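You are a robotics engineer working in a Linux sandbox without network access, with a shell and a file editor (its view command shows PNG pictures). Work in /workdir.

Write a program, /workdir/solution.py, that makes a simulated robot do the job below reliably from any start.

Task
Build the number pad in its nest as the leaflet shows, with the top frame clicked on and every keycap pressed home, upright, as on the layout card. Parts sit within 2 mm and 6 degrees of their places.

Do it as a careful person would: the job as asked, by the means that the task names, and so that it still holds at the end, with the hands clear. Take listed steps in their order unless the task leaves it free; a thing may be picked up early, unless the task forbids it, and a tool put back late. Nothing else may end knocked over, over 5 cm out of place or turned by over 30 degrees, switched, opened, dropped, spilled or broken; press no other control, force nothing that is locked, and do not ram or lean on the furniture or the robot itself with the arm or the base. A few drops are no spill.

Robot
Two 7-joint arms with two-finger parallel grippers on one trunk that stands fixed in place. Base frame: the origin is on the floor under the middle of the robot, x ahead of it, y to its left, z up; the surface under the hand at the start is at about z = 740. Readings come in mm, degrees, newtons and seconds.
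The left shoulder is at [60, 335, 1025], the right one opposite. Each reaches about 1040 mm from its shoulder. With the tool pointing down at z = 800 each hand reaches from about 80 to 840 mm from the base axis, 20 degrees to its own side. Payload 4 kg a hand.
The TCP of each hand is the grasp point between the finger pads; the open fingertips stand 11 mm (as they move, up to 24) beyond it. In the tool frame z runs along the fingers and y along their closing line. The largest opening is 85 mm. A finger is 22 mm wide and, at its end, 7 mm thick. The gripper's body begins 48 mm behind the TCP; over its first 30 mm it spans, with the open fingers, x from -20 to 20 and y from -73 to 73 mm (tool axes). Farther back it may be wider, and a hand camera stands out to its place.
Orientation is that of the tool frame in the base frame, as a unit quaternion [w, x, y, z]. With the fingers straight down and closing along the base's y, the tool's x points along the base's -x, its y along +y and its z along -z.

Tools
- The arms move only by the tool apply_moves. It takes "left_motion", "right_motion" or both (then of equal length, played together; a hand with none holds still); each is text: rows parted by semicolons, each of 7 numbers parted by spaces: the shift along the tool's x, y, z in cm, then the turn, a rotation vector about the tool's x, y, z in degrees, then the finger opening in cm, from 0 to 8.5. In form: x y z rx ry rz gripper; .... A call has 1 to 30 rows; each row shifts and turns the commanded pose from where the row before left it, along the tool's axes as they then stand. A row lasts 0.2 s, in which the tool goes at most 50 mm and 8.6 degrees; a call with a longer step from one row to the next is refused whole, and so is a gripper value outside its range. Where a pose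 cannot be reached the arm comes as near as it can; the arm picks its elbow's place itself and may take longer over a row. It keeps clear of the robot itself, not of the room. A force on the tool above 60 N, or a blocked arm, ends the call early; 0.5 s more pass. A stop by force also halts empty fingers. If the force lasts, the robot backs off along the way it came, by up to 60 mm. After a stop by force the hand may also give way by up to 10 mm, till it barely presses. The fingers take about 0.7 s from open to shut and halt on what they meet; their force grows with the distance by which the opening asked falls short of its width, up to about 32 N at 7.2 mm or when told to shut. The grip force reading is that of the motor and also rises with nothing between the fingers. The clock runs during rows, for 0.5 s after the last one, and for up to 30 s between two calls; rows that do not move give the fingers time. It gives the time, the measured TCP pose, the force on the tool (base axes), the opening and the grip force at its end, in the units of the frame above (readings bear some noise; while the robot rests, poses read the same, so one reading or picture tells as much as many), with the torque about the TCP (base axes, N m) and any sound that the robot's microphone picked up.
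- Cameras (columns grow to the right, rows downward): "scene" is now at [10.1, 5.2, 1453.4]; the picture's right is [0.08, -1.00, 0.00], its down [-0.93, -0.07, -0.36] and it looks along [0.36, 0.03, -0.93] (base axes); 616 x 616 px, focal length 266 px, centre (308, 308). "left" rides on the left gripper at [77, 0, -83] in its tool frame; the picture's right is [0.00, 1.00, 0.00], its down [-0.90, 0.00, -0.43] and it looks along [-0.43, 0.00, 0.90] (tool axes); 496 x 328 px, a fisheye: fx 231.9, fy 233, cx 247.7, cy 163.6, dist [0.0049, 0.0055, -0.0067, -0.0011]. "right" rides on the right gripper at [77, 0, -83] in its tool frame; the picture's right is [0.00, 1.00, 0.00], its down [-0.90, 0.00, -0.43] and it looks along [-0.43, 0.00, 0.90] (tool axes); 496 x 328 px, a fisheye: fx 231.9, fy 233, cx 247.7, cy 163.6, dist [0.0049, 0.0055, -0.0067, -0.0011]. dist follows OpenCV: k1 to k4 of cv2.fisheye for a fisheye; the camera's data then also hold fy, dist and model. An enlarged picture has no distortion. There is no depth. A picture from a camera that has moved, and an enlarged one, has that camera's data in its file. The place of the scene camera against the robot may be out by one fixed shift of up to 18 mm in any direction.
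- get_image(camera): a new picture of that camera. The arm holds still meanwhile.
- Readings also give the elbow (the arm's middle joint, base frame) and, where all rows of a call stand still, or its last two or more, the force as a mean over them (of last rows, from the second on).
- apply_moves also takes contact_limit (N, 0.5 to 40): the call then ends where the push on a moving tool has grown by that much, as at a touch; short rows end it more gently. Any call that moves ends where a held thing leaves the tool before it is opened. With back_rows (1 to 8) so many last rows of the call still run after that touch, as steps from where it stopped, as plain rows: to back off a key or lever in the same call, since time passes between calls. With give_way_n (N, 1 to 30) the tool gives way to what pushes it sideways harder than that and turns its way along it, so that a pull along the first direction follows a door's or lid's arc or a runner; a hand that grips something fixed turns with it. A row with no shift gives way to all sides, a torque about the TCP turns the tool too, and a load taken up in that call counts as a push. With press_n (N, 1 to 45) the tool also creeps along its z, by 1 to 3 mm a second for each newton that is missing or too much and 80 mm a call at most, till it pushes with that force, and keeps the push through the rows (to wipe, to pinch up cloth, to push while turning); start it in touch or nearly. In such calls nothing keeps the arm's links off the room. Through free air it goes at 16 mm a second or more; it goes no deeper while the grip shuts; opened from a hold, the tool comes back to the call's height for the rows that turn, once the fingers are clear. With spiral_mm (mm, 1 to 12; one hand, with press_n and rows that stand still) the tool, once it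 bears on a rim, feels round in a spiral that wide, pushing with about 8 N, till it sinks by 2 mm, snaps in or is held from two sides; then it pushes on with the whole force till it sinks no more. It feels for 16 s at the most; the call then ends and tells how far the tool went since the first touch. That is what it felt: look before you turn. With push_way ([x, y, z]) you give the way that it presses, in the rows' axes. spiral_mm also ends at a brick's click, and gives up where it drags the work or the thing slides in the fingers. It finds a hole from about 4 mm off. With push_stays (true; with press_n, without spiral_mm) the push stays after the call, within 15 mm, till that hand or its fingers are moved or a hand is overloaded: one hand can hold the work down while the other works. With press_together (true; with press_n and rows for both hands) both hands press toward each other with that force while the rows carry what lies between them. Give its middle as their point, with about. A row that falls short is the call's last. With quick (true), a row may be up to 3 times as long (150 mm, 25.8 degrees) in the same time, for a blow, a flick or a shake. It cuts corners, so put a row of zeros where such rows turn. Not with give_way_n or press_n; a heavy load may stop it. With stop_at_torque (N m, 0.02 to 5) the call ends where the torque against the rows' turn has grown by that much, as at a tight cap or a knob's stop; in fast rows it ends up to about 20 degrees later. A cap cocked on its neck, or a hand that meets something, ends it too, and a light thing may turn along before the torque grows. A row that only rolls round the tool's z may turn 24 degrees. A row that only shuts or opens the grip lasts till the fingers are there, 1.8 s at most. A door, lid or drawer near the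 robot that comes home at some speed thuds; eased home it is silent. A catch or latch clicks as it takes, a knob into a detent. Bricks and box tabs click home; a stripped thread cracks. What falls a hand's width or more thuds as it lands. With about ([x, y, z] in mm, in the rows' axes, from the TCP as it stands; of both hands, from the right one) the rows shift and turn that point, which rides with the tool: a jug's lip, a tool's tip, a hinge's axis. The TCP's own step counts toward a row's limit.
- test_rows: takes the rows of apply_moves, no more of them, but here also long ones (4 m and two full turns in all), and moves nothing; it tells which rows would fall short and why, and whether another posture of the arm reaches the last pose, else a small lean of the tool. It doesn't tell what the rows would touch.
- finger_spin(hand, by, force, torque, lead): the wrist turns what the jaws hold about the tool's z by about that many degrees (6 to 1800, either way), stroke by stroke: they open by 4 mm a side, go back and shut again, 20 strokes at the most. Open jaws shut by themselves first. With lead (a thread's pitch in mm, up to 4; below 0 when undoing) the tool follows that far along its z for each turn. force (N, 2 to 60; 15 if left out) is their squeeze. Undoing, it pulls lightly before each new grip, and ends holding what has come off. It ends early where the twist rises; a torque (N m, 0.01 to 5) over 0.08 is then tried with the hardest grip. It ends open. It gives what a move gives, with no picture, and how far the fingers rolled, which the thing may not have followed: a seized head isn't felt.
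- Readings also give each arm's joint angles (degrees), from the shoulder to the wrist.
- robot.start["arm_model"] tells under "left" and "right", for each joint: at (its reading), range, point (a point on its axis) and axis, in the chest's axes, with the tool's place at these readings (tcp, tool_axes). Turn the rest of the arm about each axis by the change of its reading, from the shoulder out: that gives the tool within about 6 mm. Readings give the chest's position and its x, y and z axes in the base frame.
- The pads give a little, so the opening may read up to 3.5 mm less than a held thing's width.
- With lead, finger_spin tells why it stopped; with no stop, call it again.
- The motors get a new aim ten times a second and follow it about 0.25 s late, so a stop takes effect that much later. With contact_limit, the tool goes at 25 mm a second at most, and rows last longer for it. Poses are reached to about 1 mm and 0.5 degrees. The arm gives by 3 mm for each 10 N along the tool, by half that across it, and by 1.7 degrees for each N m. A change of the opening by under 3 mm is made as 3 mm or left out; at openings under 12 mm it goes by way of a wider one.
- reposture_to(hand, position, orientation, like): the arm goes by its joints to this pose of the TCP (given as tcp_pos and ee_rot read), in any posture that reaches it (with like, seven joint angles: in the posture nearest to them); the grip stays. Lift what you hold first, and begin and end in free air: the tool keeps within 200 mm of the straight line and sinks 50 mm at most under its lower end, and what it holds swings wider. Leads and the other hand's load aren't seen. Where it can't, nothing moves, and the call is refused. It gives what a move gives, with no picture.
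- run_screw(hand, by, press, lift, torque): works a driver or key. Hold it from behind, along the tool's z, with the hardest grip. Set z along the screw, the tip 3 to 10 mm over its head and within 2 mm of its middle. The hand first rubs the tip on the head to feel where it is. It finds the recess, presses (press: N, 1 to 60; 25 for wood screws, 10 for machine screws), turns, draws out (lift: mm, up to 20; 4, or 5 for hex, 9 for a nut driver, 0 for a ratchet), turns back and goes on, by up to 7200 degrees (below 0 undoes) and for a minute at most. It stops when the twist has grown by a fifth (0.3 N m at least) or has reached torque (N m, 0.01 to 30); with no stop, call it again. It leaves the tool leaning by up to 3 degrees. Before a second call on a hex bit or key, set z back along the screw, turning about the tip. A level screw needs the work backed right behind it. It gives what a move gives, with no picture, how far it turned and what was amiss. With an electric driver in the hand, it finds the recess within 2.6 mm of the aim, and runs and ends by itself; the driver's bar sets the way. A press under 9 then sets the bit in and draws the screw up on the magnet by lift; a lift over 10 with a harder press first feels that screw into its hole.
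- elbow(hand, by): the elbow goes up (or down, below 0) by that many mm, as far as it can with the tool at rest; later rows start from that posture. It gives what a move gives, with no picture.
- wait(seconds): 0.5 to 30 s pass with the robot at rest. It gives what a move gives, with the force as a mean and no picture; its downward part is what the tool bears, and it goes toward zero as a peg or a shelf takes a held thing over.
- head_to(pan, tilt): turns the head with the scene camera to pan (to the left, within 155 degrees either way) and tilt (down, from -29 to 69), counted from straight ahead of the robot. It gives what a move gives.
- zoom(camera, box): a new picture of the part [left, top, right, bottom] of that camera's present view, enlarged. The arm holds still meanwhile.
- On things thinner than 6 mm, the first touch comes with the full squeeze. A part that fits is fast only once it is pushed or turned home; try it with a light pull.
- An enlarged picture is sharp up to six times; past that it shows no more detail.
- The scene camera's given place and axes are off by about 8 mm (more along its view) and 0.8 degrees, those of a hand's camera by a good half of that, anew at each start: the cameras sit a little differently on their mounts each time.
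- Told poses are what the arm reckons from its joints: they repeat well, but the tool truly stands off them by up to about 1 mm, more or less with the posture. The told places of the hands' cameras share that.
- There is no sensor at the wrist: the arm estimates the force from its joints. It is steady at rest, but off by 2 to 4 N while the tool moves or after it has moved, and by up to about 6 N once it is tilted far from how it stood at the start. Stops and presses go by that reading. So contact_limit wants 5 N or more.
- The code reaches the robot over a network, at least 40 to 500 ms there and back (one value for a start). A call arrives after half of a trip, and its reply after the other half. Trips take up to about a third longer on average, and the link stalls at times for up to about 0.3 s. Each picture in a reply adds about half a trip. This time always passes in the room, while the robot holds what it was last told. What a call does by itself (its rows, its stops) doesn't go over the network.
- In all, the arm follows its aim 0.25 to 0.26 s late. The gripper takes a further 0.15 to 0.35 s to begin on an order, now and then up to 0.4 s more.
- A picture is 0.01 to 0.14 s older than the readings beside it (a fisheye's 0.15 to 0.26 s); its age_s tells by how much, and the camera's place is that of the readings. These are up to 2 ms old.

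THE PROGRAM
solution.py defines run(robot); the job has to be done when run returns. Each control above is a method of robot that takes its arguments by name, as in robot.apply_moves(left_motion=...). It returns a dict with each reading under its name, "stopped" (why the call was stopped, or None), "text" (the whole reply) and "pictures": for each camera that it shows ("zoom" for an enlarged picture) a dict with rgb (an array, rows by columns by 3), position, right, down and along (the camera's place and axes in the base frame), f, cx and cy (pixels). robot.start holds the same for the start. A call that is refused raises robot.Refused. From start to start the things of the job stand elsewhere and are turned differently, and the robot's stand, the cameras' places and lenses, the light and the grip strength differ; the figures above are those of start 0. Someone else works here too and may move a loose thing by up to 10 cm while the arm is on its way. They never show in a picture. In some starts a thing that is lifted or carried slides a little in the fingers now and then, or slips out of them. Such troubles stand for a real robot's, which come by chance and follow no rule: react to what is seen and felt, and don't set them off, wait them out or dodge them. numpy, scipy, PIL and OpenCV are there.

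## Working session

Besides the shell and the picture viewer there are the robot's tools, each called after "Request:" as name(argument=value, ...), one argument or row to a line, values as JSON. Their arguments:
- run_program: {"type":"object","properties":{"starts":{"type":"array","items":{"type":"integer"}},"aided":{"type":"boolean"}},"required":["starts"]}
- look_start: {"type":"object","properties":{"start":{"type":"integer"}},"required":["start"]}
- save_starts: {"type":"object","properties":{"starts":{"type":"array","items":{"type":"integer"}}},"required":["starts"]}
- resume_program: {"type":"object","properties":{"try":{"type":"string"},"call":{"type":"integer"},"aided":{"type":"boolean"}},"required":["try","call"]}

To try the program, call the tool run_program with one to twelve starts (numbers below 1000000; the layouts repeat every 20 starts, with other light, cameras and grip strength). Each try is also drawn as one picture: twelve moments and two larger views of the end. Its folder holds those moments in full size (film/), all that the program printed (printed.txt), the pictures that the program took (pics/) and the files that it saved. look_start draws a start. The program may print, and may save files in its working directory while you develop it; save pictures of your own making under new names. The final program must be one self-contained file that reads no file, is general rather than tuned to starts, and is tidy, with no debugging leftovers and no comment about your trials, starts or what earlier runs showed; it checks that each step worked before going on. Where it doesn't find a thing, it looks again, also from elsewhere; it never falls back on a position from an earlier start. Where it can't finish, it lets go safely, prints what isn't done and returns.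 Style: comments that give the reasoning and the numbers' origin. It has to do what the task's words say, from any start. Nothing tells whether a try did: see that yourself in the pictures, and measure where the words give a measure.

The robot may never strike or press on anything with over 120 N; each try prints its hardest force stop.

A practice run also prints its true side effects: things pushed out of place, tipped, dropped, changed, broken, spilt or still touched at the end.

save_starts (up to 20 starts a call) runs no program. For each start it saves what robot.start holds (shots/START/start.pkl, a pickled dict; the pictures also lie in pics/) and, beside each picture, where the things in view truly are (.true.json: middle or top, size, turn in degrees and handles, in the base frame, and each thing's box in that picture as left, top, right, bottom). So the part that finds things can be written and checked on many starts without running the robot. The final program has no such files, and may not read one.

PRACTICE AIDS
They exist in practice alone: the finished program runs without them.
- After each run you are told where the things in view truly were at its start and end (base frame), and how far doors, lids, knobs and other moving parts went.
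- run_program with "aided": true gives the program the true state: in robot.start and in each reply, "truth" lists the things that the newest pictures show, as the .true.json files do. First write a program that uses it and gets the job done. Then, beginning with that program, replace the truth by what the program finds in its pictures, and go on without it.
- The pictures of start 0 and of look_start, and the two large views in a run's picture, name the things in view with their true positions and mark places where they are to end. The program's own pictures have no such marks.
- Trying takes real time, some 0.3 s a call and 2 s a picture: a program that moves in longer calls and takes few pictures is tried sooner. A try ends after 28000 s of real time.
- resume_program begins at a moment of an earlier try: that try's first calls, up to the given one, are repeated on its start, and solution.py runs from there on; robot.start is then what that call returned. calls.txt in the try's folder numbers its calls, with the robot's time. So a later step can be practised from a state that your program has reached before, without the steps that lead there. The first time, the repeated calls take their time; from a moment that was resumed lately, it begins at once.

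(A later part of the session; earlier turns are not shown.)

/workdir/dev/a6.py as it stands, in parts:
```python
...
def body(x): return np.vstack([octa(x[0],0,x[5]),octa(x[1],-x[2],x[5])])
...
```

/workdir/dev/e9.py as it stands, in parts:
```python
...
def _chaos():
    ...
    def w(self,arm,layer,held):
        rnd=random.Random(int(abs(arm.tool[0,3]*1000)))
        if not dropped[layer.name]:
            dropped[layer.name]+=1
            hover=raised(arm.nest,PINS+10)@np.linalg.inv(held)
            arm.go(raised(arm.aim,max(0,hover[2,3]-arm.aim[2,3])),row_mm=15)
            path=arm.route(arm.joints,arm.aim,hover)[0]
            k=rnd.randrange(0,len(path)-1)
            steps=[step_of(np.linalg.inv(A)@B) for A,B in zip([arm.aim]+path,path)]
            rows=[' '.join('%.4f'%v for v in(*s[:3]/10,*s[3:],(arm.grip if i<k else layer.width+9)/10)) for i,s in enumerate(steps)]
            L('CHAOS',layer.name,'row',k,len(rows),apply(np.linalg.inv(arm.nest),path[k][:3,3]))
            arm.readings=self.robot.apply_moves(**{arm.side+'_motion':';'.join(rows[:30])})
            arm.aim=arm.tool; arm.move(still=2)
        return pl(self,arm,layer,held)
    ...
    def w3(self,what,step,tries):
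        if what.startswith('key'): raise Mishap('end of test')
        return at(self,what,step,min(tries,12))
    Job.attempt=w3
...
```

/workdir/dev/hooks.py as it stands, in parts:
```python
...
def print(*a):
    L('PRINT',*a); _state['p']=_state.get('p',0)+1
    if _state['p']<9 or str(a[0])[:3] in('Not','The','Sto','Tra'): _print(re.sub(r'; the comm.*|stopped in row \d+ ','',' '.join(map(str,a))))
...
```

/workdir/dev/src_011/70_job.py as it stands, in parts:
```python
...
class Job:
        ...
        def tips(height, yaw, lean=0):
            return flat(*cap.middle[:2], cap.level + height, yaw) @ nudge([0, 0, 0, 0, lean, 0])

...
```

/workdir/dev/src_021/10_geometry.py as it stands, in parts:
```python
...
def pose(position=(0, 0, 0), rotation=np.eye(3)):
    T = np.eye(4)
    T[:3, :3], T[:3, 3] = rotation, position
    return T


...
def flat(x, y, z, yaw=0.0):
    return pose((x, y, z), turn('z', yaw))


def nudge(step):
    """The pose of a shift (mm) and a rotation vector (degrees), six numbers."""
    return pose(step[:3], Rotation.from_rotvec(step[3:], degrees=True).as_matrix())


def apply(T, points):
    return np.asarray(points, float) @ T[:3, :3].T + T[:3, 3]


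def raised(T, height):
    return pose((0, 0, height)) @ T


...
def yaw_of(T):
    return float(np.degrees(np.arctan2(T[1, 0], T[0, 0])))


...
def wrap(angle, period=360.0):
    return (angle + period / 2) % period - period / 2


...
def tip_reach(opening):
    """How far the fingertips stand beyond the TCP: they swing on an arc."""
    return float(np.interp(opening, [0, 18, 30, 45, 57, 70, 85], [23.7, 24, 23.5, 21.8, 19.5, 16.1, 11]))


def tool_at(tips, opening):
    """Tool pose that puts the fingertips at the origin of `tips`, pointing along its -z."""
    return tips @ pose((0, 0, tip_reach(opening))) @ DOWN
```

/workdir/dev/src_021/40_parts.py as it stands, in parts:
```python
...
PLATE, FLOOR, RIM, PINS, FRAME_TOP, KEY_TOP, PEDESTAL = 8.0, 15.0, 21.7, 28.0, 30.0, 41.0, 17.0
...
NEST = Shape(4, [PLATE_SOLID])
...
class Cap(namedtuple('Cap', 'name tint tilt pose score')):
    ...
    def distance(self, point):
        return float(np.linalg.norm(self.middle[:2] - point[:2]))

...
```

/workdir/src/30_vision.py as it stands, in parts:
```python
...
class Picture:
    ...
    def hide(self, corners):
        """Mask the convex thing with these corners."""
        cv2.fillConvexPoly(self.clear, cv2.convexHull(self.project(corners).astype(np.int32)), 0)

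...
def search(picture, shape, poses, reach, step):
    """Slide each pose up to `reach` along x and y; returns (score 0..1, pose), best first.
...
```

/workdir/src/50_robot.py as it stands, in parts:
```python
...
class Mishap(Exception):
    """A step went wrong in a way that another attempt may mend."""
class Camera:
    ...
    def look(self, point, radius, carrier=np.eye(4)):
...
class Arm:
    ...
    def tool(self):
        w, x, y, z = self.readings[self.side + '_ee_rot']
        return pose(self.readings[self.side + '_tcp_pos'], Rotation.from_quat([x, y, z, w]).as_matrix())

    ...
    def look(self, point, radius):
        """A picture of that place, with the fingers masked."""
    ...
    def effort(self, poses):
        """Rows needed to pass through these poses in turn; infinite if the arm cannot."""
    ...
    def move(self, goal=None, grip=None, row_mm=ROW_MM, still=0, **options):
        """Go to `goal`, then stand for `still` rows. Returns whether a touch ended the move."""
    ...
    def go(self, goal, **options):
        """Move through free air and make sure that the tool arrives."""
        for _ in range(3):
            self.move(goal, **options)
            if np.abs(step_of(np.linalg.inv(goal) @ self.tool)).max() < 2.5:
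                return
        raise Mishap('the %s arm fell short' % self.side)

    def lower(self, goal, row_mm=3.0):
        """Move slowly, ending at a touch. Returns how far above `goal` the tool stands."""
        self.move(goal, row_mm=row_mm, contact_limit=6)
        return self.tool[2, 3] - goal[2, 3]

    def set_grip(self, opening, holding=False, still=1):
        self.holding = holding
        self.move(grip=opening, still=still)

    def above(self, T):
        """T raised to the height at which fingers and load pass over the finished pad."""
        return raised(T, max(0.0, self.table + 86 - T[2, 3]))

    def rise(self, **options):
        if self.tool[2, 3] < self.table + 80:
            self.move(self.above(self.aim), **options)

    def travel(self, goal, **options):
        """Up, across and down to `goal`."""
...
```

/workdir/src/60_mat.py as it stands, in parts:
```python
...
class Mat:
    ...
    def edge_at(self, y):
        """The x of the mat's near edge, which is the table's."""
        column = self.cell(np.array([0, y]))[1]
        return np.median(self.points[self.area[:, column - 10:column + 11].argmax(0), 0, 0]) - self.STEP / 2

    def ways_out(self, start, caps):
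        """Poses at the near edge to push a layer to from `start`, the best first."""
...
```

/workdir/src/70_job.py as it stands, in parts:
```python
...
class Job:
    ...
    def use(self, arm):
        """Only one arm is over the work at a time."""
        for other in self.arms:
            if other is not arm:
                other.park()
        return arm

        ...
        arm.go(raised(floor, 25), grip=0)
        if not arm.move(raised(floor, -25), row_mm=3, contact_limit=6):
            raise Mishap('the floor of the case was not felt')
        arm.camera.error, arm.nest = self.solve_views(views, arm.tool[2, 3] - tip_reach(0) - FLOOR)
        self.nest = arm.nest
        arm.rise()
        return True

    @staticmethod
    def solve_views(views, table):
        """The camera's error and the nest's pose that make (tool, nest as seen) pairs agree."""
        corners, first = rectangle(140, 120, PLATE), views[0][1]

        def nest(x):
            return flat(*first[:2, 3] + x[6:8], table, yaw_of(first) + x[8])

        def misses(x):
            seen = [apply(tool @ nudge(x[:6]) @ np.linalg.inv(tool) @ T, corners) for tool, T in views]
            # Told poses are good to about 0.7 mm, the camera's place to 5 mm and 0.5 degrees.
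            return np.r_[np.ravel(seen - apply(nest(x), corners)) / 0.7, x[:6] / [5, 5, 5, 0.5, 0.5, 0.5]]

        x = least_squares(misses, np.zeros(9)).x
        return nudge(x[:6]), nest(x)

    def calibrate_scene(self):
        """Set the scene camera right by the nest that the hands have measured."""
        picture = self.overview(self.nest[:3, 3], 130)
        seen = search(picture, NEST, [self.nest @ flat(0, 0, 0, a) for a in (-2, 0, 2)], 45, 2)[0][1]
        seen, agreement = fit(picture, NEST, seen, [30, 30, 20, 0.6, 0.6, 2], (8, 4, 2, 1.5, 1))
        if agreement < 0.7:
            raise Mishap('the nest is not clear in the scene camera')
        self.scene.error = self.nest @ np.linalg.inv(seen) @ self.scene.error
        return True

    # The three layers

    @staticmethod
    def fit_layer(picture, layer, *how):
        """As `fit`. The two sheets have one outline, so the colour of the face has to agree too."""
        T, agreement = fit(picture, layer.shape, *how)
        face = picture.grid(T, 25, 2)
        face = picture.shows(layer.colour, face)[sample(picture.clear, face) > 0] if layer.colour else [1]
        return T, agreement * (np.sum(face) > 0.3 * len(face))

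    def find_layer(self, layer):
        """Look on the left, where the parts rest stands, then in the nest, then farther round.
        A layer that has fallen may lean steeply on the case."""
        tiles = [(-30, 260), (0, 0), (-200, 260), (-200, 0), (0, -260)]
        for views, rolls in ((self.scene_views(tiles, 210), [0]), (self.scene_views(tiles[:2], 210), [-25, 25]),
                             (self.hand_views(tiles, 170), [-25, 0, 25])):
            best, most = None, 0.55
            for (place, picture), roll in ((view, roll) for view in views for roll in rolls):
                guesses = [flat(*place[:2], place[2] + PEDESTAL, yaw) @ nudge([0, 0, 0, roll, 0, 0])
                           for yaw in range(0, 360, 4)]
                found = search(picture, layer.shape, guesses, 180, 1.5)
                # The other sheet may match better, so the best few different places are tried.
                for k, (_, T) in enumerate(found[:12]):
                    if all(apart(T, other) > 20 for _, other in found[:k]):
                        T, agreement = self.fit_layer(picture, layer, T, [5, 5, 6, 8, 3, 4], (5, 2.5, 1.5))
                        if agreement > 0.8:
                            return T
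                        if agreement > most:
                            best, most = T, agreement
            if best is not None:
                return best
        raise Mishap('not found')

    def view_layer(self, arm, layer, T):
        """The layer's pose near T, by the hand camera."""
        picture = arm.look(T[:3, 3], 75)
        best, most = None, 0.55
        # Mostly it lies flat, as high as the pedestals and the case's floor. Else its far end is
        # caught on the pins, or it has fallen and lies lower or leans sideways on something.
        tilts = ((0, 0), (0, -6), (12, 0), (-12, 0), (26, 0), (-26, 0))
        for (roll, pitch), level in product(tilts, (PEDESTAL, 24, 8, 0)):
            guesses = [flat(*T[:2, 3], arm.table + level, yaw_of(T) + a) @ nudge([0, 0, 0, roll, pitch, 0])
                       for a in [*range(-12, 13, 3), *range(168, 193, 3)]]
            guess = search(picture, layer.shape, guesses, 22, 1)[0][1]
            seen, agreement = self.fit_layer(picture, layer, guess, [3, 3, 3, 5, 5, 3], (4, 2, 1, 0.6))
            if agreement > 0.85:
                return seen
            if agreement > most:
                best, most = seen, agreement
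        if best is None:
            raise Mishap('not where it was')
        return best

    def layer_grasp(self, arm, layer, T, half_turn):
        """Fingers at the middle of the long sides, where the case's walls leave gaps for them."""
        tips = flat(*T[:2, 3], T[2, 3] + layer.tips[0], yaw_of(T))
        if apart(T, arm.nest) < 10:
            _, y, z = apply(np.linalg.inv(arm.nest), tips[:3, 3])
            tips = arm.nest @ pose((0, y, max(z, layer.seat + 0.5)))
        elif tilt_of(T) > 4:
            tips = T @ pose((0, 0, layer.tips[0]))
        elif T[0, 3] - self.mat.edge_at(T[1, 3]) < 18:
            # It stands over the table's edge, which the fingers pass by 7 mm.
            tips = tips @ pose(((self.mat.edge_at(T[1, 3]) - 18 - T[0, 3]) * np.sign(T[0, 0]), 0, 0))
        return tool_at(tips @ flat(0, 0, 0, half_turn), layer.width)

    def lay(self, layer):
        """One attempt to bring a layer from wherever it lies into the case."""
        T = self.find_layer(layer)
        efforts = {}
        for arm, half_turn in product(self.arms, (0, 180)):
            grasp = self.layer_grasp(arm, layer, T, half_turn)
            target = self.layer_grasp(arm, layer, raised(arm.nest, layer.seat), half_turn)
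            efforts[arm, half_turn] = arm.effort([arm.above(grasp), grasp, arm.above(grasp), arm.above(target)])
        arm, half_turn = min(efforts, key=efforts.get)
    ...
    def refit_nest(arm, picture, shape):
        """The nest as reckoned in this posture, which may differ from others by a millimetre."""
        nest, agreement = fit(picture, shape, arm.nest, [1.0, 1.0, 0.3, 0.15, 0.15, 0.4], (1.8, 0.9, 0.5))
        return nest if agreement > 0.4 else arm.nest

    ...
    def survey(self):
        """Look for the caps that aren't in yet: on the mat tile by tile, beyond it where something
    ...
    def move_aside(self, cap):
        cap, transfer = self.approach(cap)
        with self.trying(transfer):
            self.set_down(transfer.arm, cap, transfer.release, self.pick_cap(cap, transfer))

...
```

```bash
cd /workdir && python3 - <<'P'
p='src/70_job.py'; s=open(p).read()
a=s.index("    @staticmethod\n    def pick_layer"); b=s.index("    @staticmethod\n    def refit_nest")
s=s[:a]+'''    @staticmethod
    def pick_layer(arm, layer, grasp):
        """Returns False if the fingers can't get low enough beside it."""
        highest = grasp[2, 3] + layer.tips[1] - layer.tips[0]
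        arm.travel(grasp @ pose((0, 0, -14)))
        arm.lower(grasp, row_mm=4)
        # At times the rubber sheet squashes instead of bearing the grip. A new grip mostly
        # mends that; else 3 mm more give the 2 N that are enough to carry it.
        for more in (0, 0, 0, 3):
            if arm.tool[2, 3] < highest:
                arm.set_grip(layer.width - layer.squeeze - more, holding=True, still=3)
            # The tips swing down as they close. If they meet something then, they lift the hand.
            if arm.tool[2, 3] >= highest or arm.opening > layer.width + 2:
                break
            if more or arm.opening > layer.width - 1:
                return True
            arm.set_grip(layer.width + 12)
        arm.set_grip(layer.width + 12)
        arm.move(arm.aim @ pose((0, 0, -14)))
        arm.rise()
        return False

    def place_layer(self, arm, layer, held):
        # It is carried low, just over the pins and the other parts, so that a slip does little.
        hover = raised(arm.nest, PINS + 10) @ np.linalg.inv(held)
        arm.go(raised(arm.aim, max(0, hover[2, 3] - arm.aim[2, 3])), row_mm=15)
        for _ in range(3):
            arm.go(hover, still=2)
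            if not arm.squeezes:
                print('the %s: it is not in the fingers' % layer.name)
                break
            picture = arm.look(arm.nest[:3, 3] + [0, 0, PINS], 85)
            expected = arm.tool @ held
            guesses = [expected @ nudge([0, 0, 0, 0, pitch, 0]) for pitch in (0, -5, 5)]
            T, agreement = self.fit_layer(picture, layer, search(picture, layer.shape, guesses, 10, 0.8)[0][1],
                                          [4, 3, 3, 2, 6, 3], (3, 1.5, 0.8, 0.6), expected, arm.tool[:3, :3])
            # A squashed sheet is narrower than its model, so its pose at the grip has to do.
            if agreement > 0.65 and arm.opening > layer.width - 1:
                held = np.linalg.inv(arm.tool) @ T
            picture.hide(apply(arm.tool @ held, layer.body * [1.04, 1.06, 1]))
            nest = self.refit_nest(arm, picture, NEST)
            arm.go(raised(nest, PINS + 2) @ np.linalg.inv(held), still=1)
            # Down till the fingertips are all but on the floor, or the frame on the walls.
            # Fingers that hold it off its middle miss the gaps and end on the walls.
            goal = raised(nest, layer.seat + 1) @ np.linalg.inv(held)
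            lowest = FLOOR if abs(held[0, 3]) < 4 else RIM
            goal = raised(goal, max(0, nest[2, 3] + lowest + 0.5 + tip_reach(layer.width) - goal[2, 3]))
            if arm.lower(goal, row_mm=2) < 2.5:
                break
        arm.set_grip(layer.width + 9)
        arm.rise()

    def push_layer(self, layer, T):
        """Push a fallen layer lengthwise toward the table's near edge, where the fingers can get under it."""
        if not self.loose:
            self.survey()
        start, half = flat(*T[:2, 3], self.nest[2, 3], wrap(yaw_of(T), 180)), layer.body[:, 0].max()
        leans = apply(T, layer.body[:4])[:, 2].max() > start[2, 3] + 4
        if leans:
            # What it leans on is under its higher side, so the fingers keep to the lower one.
            opening, aside = 6, 7 * np.sign(T[:3, 2] @ start[:3, 1])
            ends = [start @ pose((-np.clip(T[0, 3] - self.mat.edge_at(T[1, 3]) - 30, 0, 60), 0, 0))]
        else:
            opening, aside, ends = 30, 0, self.mat.ways_out(start, self.loose)
        for end, arm, half_turn in product(ends, self.arms, (0, 180)):
            # The fingers' sides push, 11 mm from their middle; they come down 6 mm behind its far end.
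            first, last = (tool_at(at @ flat(half + 11 + gap, aside, 0, half_turn), opening)
                           for at, gap in ((start, 6), (end, 0)))
            if arm.effort([arm.above(first), first, last, self.layer_grasp(arm, layer, end, half_turn)]) < np.inf:
                break
        else:
            raise Mishap('out of reach')
        way = np.linspace(first[:3, 3], apply(end, (-25, 0, 0)), 30)
        for cap in self.loose:
            if min(cap.distance(point) for point in way) < 42:
                self.move_aside(cap)
                return
        depth = max(apply(T, (half * np.sign(T[0, 0]), 0, 0))[2] - start[2, 3] - 4, -2)
        self.use(arm).travel(arm.above(first), grip=opening)
        arm.go(raised(first, 36))
        height = depth + arm.lower(raised(first, depth), row_mm=4)
        # On the mat the tips must bear down to catch a 1 mm edge. Elsewhere that would drag the loose
        # parts rest along, so they pass free; with no room behind a flat sheet, they draw it by its face.
        if height > 1.5:
            free = last if leans else pose(-35 * start[:3, 0]) @ first
            arm.move(raised(free, height + 1), row_mm=5, contact_limit=10)
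        if height <= 1.5 or not leans:
            arm.lower(raised(arm.aim, first[2, 3] - 1 - arm.aim[2, 3]))
            arm.move(last, row_mm=5, press_n=4, contact_limit=20)
        arm.move(pose((4, 0, 4)) @ arm.aim)
        arm.rise()

'''+s[b:]
open(p,'w').write(s)
P
sed -i 's/k=rnd.randrange(0,len(path)-1)/k=rnd.randrange(0,len(path)-1) if layer is not TOP_FRAME else rnd.randrange(1,len(path)-1)/; s/min(tries,12)/min(tries,13)/; s/=900/=1100/' dev/e9.py; ./build.sh dev dev/e9.py
```

```text
1723 solution.py
```

```bash
cd /workdir && python3 - <<'P'
p='src/70_job.py'; s=open(p).read()
a=s.index("        # On the mat the tips must bear down"); b=s.index("        arm.move(pose((4, 0, 4)) @ arm.aim)")
s=s[:a]+'''        if height > 1.5 and leans:
            # Bearing down here might drag the loose parts rest along.
            arm.move(raised(last, height + 1), row_mm=5, contact_limit=10)
        else:
            if height > 1.5:
                # With no room behind it, it is drawn by its face; it follows part of the way.
                face = pose(-35 * start[:3, 0]) @ first
                arm.move(raised(face, height + 1), row_mm=5, contact_limit=10)
                arm.lower(face)
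            # The tips have to bear on the mat to catch an edge of 1 mm.
            arm.move(last, row_mm=5, press_n=4, contact_limit=20)
'''+s[b:]
open(p,'w').write(s)
P
./build.sh dev dev/e9.py
```

```text
1726 solution.py
```

Request:
run_program(
  starts=[42,53,54,57],
  aided=true,
)

```text
start 42: the program ran to its end; ended at 375 s after 249 calls; force stops 0; side effects: none; picture: runs/027_start42/film.png
truly, at the start (base frame, mm): green membrane middle [500.0, 182.0, 757.0], turned -61.0 degrees; blue dome sheet middle [543.0, 105.0, 759.0], turned -61.0 degrees; top frame middle [458.0, 259.0, 761.0], turned -61.0 degrees; seven keycap middle [595.0, -235.0, 749.0], turned 36.0 degrees; eight keycap middle [587.0, -124.0, 749.0], turned -74.0 degrees; nine keycap middle [538.0, -176.0, 749.0], turned -139.0 degrees; four keycap middle [307.0, 5.0, 749.0], turned -175.0 degrees; five keycap middle [271.0, -218.0, 749.0], turned 96.0 degrees; six keycap middle [311.0, -261.0, 749.0], turned -4.0 degrees; one keycap middle [587.0, -382.0, 749.0], turned -100.0 degrees; two keycap middle [430.0, -190.0, 749.0], turned 19.0 degrees; three keycap middle [380.0, -407.0, 749.0], turned 107.0 degrees; zero keycap middle [558.0, -335.0, 749.0], turned -141.0 degrees; delete keycap middle [554.0, -241.0, 749.0], turned -171.0 degrees; enter keycap middle [325.0, -187.0, 749.0], turned -27.0 degrees; key layout card middle [747.0, -348.0, 873.0], turned -69.0 degrees
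truly, at the end (base frame, mm): green membrane middle [460.0, -74.0, 755.0], turned -90.0 degrees; blue dome sheet middle [461.0, -74.0, 758.0], turned -90.0 degrees; top frame middle [460.0, -74.0, 766.0], turned -90.0 degrees; seven keycap middle [595.0, -235.0, 749.0], turned 36.0 degrees; eight keycap middle [587.0, -124.0, 749.0], turned -74.0 degrees; nine keycap middle [538.0, -176.0, 749.0], turned -139.0 degrees; four keycap middle [307.0, 5.0, 749.0], turned -175.0 degrees; five keycap middle [271.0, -218.0, 749.0], turned 96.0 degrees; six keycap middle [311.0, -261.0, 749.0], turned -4.0 degrees; one keycap middle [587.0, -382.0, 749.0], turned -100.0 degrees; two keycap middle [430.0, -190.0, 749.0], turned 19.0 degrees; three keycap middle [380.0, -407.0, 749.0], turned 107.0 degrees; zero keycap middle [558.0, -335.0, 749.0], turned -141.0 degrees; delete keycap middle [554.0, -241.0, 749.0], turned -171.0 degrees; enter keycap middle [325.0, -187.0, 749.0], turned -27.0 degrees; yellow plug middle [403.0, 562.0, 746.0], turned -180.0 degrees
the green membrane: it is not in the fingers
the green membrane: not where it was
the blue dome sheet: it is not in the fingers
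the blue dome sheet: not where it was
the blue dome sheet: it is not in the fingers
the top frame: it is not in the fingers
the top frame: not where it was
Stopped: end of test
Not done: 7, 8, 9, 4, 5, 6, 1, 2, 3, 0, DEL, ENT

start 53: the program ran to its end; ended at 530 s after 301 calls; force stops 0; side effects: none; picture: runs/027_start53/film.png
truly, at the start (base frame, mm): green membrane middle [549.0, 235.0, 757.0], turned -59.0 degrees; blue dome sheet middle [594.0, 160.0, 759.0], turned -59.0 degrees; top frame middle [503.0, 311.0, 761.0], turned -59.0 degrees; seven keycap middle [609.0, -119.0, 749.0], turned -133.0 degrees; eight keycap middle [335.0, -17.0, 749.0], turned 42.0 degrees; nine keycap middle [622.0, -180.0, 749.0], turned 105.0 degrees; four keycap middle [384.0, -249.0, 749.0], turned -174.0 degrees; five keycap middle [386.0, -43.0, 749.0], turned 91.0 degrees; six keycap middle [673.0, -35.0, 749.0], turned 121.0 degrees; one keycap middle [626.0, -225.0, 749.0], turned -109.0 degrees; two keycap middle [359.0, 69.0, 749.0], turned 102.0 degrees; three keycap middle [462.0, -378.0, 749.0], turned -23.0 degrees; zero keycap middle [624.0, -265.0, 749.0], turned -78.0 degrees; delete keycap middle [446.0, 69.0, 749.0], turned -155.0 degrees; enter keycap middle [608.0, -314.0, 749.0], turned -117.0 degrees; bottom case middle [510.0, -25.0, 758.0], turned -90.0 degrees
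truly, at the end (base frame, mm): green membrane middle [510.0, -25.0, 755.0], turned -90.0 degrees; blue dome sheet middle [511.0, -26.0, 758.0], turned -90.0 degrees; top frame middle [510.0, -25.0, 766.0], turned -90.0 degrees; seven keycap middle [609.0, -119.0, 749.0], turned -133.0 degrees; eight keycap middle [335.0, -17.0, 749.0], turned 42.0 degrees; nine keycap middle [622.0, -180.0, 749.0], turned 105.0 degrees; four keycap middle [384.0, -249.0, 749.0], turned -174.0 degrees; five keycap middle [386.0, -43.0, 749.0], turned 91.0 degrees; six keycap middle [673.0, -35.0, 749.0], turned 121.0 degrees; one keycap middle [626.0, -225.0, 749.0], turned -109.0 degrees; two keycap middle [397.0, -316.0, 749.0], turned 138.0 degrees; three keycap middle [462.0, -378.0, 749.0], turned -23.0 degrees; zero keycap middle [624.0, -265.0, 749.0], turned -78.0 degrees; delete keycap middle [394.0, -181.0, 749.0], turned -149.0 degrees; enter keycap middle [608.0, -314.0, 749.0], turned -117.0 degrees; blue plug middle [359.0, 577.0, 746.0], turned -180.0 degrees
the green membrane: it is not in the fingers
the green membrane: not where it was
the blue dome sheet: it is not in the fingers
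the blue dome sheet: not where it was
the blue dome sheet: it is not in the fingers
the top frame: it is not in the fingers
the top frame: not where it was
Stopped: end of test
Not done: 7, 8, 9, 4, 5, 6, 1, 2, 3, 0, DEL, ENT

start 54: the program ran to its end; ended at 397 s after 269 calls; force stops 0; side effects: none; picture: runs/027_start54/film.png
truly, at the start (base frame, mm): green membrane middle [471.0, 240.0, 757.0], turned -94.0 degrees; blue dome sheet middle [465.0, 152.0, 759.0], turned -94.0 degrees; top frame middle [477.0, 328.0, 761.0], turned -94.0 degrees; seven keycap middle [555.0, -196.0, 749.0], turned 99.0 degrees; eight keycap middle [323.0, -68.0, 749.0], turned -86.0 degrees; nine keycap middle [334.0, 62.0, 749.0], turned -55.0 degrees; four keycap middle [546.0, 46.0, 749.0], turned 160.0 degrees; five keycap middle [304.0, -118.0, 749.0], turned 51.0 degrees; six keycap middle [476.0, -356.0, 749.0], turned -54.0 degrees; one keycap middle [435.0, -132.0, 749.0], turned 135.0 degrees; two keycap middle [563.0, -5.0, 749.0], turned 105.0 degrees; three keycap middle [573.0, -94.0, 749.0], turned -11.0 degrees; zero keycap middle [516.0, -117.0, 749.0], turned 145.0 degrees; delete keycap middle [385.0, -119.0, 749.0], turned 24.0 degrees; enter keycap middle [314.0, -188.0, 749.0], turned -115.0 degrees; parts rest middle [471.0, 240.0, 748.0], turned -94.0 degrees
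truly, at the end (base frame, mm): green membrane middle [460.0, -25.0, 755.0], turned -90.0 degrees; blue dome sheet middle [460.0, -25.0, 758.0], turned -90.0 degrees; top frame middle [460.0, -25.0, 766.0], turned -90.0 degrees; seven keycap middle [555.0, -196.0, 749.0], turned 99.0 degrees; eight keycap middle [323.0, -68.0, 749.0], turned -86.0 degrees; nine keycap middle [583.0, -257.0, 749.0], turned -82.0 degrees; four keycap middle [345.0, -244.0, 749.0], turned -118.0 degrees; five keycap middle [304.0, -118.0, 749.0], turned 51.0 degrees; six keycap middle [476.0, -356.0, 749.0], turned -54.0 degrees; one keycap middle [435.0, -132.0, 749.0], turned 135.0 degrees; two keycap middle [563.0, -5.0, 749.0], turned 105.0 degrees; three keycap middle [573.0, -94.0, 749.0], turned -11.0 degrees; zero keycap middle [516.0, -117.0, 749.0], turned 145.0 degrees; delete keycap middle [385.0, -119.0, 749.0], turned 24.0 degrees; enter keycap middle [314.0, -188.0, 749.0], turned -115.0 degrees; blue plug middle [309.0, 577.0, 746.0], turned -180.0 degrees
the green membrane: it is not in the fingers
the blue dome sheet: it is not in the fingers
the blue dome sheet: not where it was
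the blue dome sheet: it is not in the fingers
the top frame: it is not in the fingers
the top frame: not where it was
Stopped: end of test
Not done: 7, 8, 9, 4, 5, 6, 1, 2, 3, 0, DEL, ENT

start 57: the program ran to its end; ended at 394 s after 296 calls; force stops 0; side effects: none; picture: runs/027_start57/film.png
truly, at the start (base frame, mm): green membrane middle [483.0, 330.0, 757.0], turned -99.0 degrees; blue dome sheet middle [469.0, 243.0, 759.0], turned -99.0 degrees; top frame middle [496.0, 417.0, 761.0], turned -99.0 degrees; seven keycap middle [619.0, -87.0, 749.0], turned -153.0 degrees; eight keycap middle [620.0, -273.0, 749.0], turned 114.0 degrees; nine keycap middle [622.0, -3.0, 749.0], turned 104.0 degrees; four keycap middle [364.0, 102.0, 749.0], turned 94.0 degrees; five keycap middle [427.0, -27.0, 749.0], turned 151.0 degrees; six keycap middle [598.0, 47.0, 749.0], turned -139.0 degrees; one keycap middle [418.0, -204.0, 749.0], turned -101.0 degrees; two keycap middle [611.0, -142.0, 749.0], turned 123.0 degrees; three keycap middle [413.0, 149.0, 749.0], turned -131.0 degrees; zero keycap middle [556.0, -16.0, 749.0], turned -49.0 degrees; delete keycap middle [404.0, 22.0, 749.0], turned -59.0 degrees; enter keycap middle [584.0, 192.0, 749.0], turned 62.0 degrees; parts rest middle [483.0, 330.0, 748.0], turned -99.0 degrees
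truly, at the end (base frame, mm): green membrane middle [510.0, 74.0, 755.0], turned -90.0 degrees; blue dome sheet middle [475.0, 146.0, 749.0], turned -89.0 degrees; top frame middle [496.0, 417.0, 761.0], turned -99.0 degrees; seven keycap middle [619.0, -87.0, 749.0], turned -153.0 degrees; eight keycap middle [620.0, -273.0, 749.0], turned 114.0 degrees; nine keycap middle [622.0, -3.0, 749.0], turned 104.0 degrees; four keycap middle [364.0, 102.0, 749.0], turned 94.0 degrees; five keycap middle [427.0, -27.0, 749.0], turned 151.0 degrees; six keycap middle [598.0, 47.0, 749.0], turned -139.0 degrees; one keycap middle [418.0, -204.0, 749.0], turned -101.0 degrees; two keycap middle [611.0, -142.0, 749.0], turned 123.0 degrees; three keycap middle [398.0, -124.0, 749.0], turned -143.0 degrees; zero keycap middle [556.0, -16.0, 749.0], turned -49.0 degrees; delete keycap middle [404.0, 22.0, 749.0], turned -59.0 degrees; enter keycap middle [584.0, 192.0, 749.0], turned 62.0 degrees; yellow connector box middle [390.0, -520.0, 748.0], turned -87.0 degrees
the green membrane: it is not in the fingers
the blue dome sheet: it is not in the fingers
the blue dome sheet: not where it was
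Stopped: gave up on the blue dome sheet
Not done: blue dome sheet, top frame, 7, 8, 9, 4, 5, 6, 1, 2, 3, 0, DEL, ENT
```

```bash
cd /workdir && ls && wc -l src/*.py && cat build.sh
```

```text
__pycache__
build.sh
dev
mont.py
pics
runs
shots
solution.py
src
start0
   18 src/00_head.py
   71 src/10_geometry.py
  233 src/30_vision.py
  191 src/40_parts.py
  244 src/50_robot.py
   90 src/60_mat.py
  787 src/70_job.py
 1634 total
#!/bin/bash
cd /workdir; cat src/*.py > solution.py; [ "$1" = dev ] && cat dev/hooks.py $2 >> solution.py; python3 -m py_compile solution.py && wc -l solution.py
```

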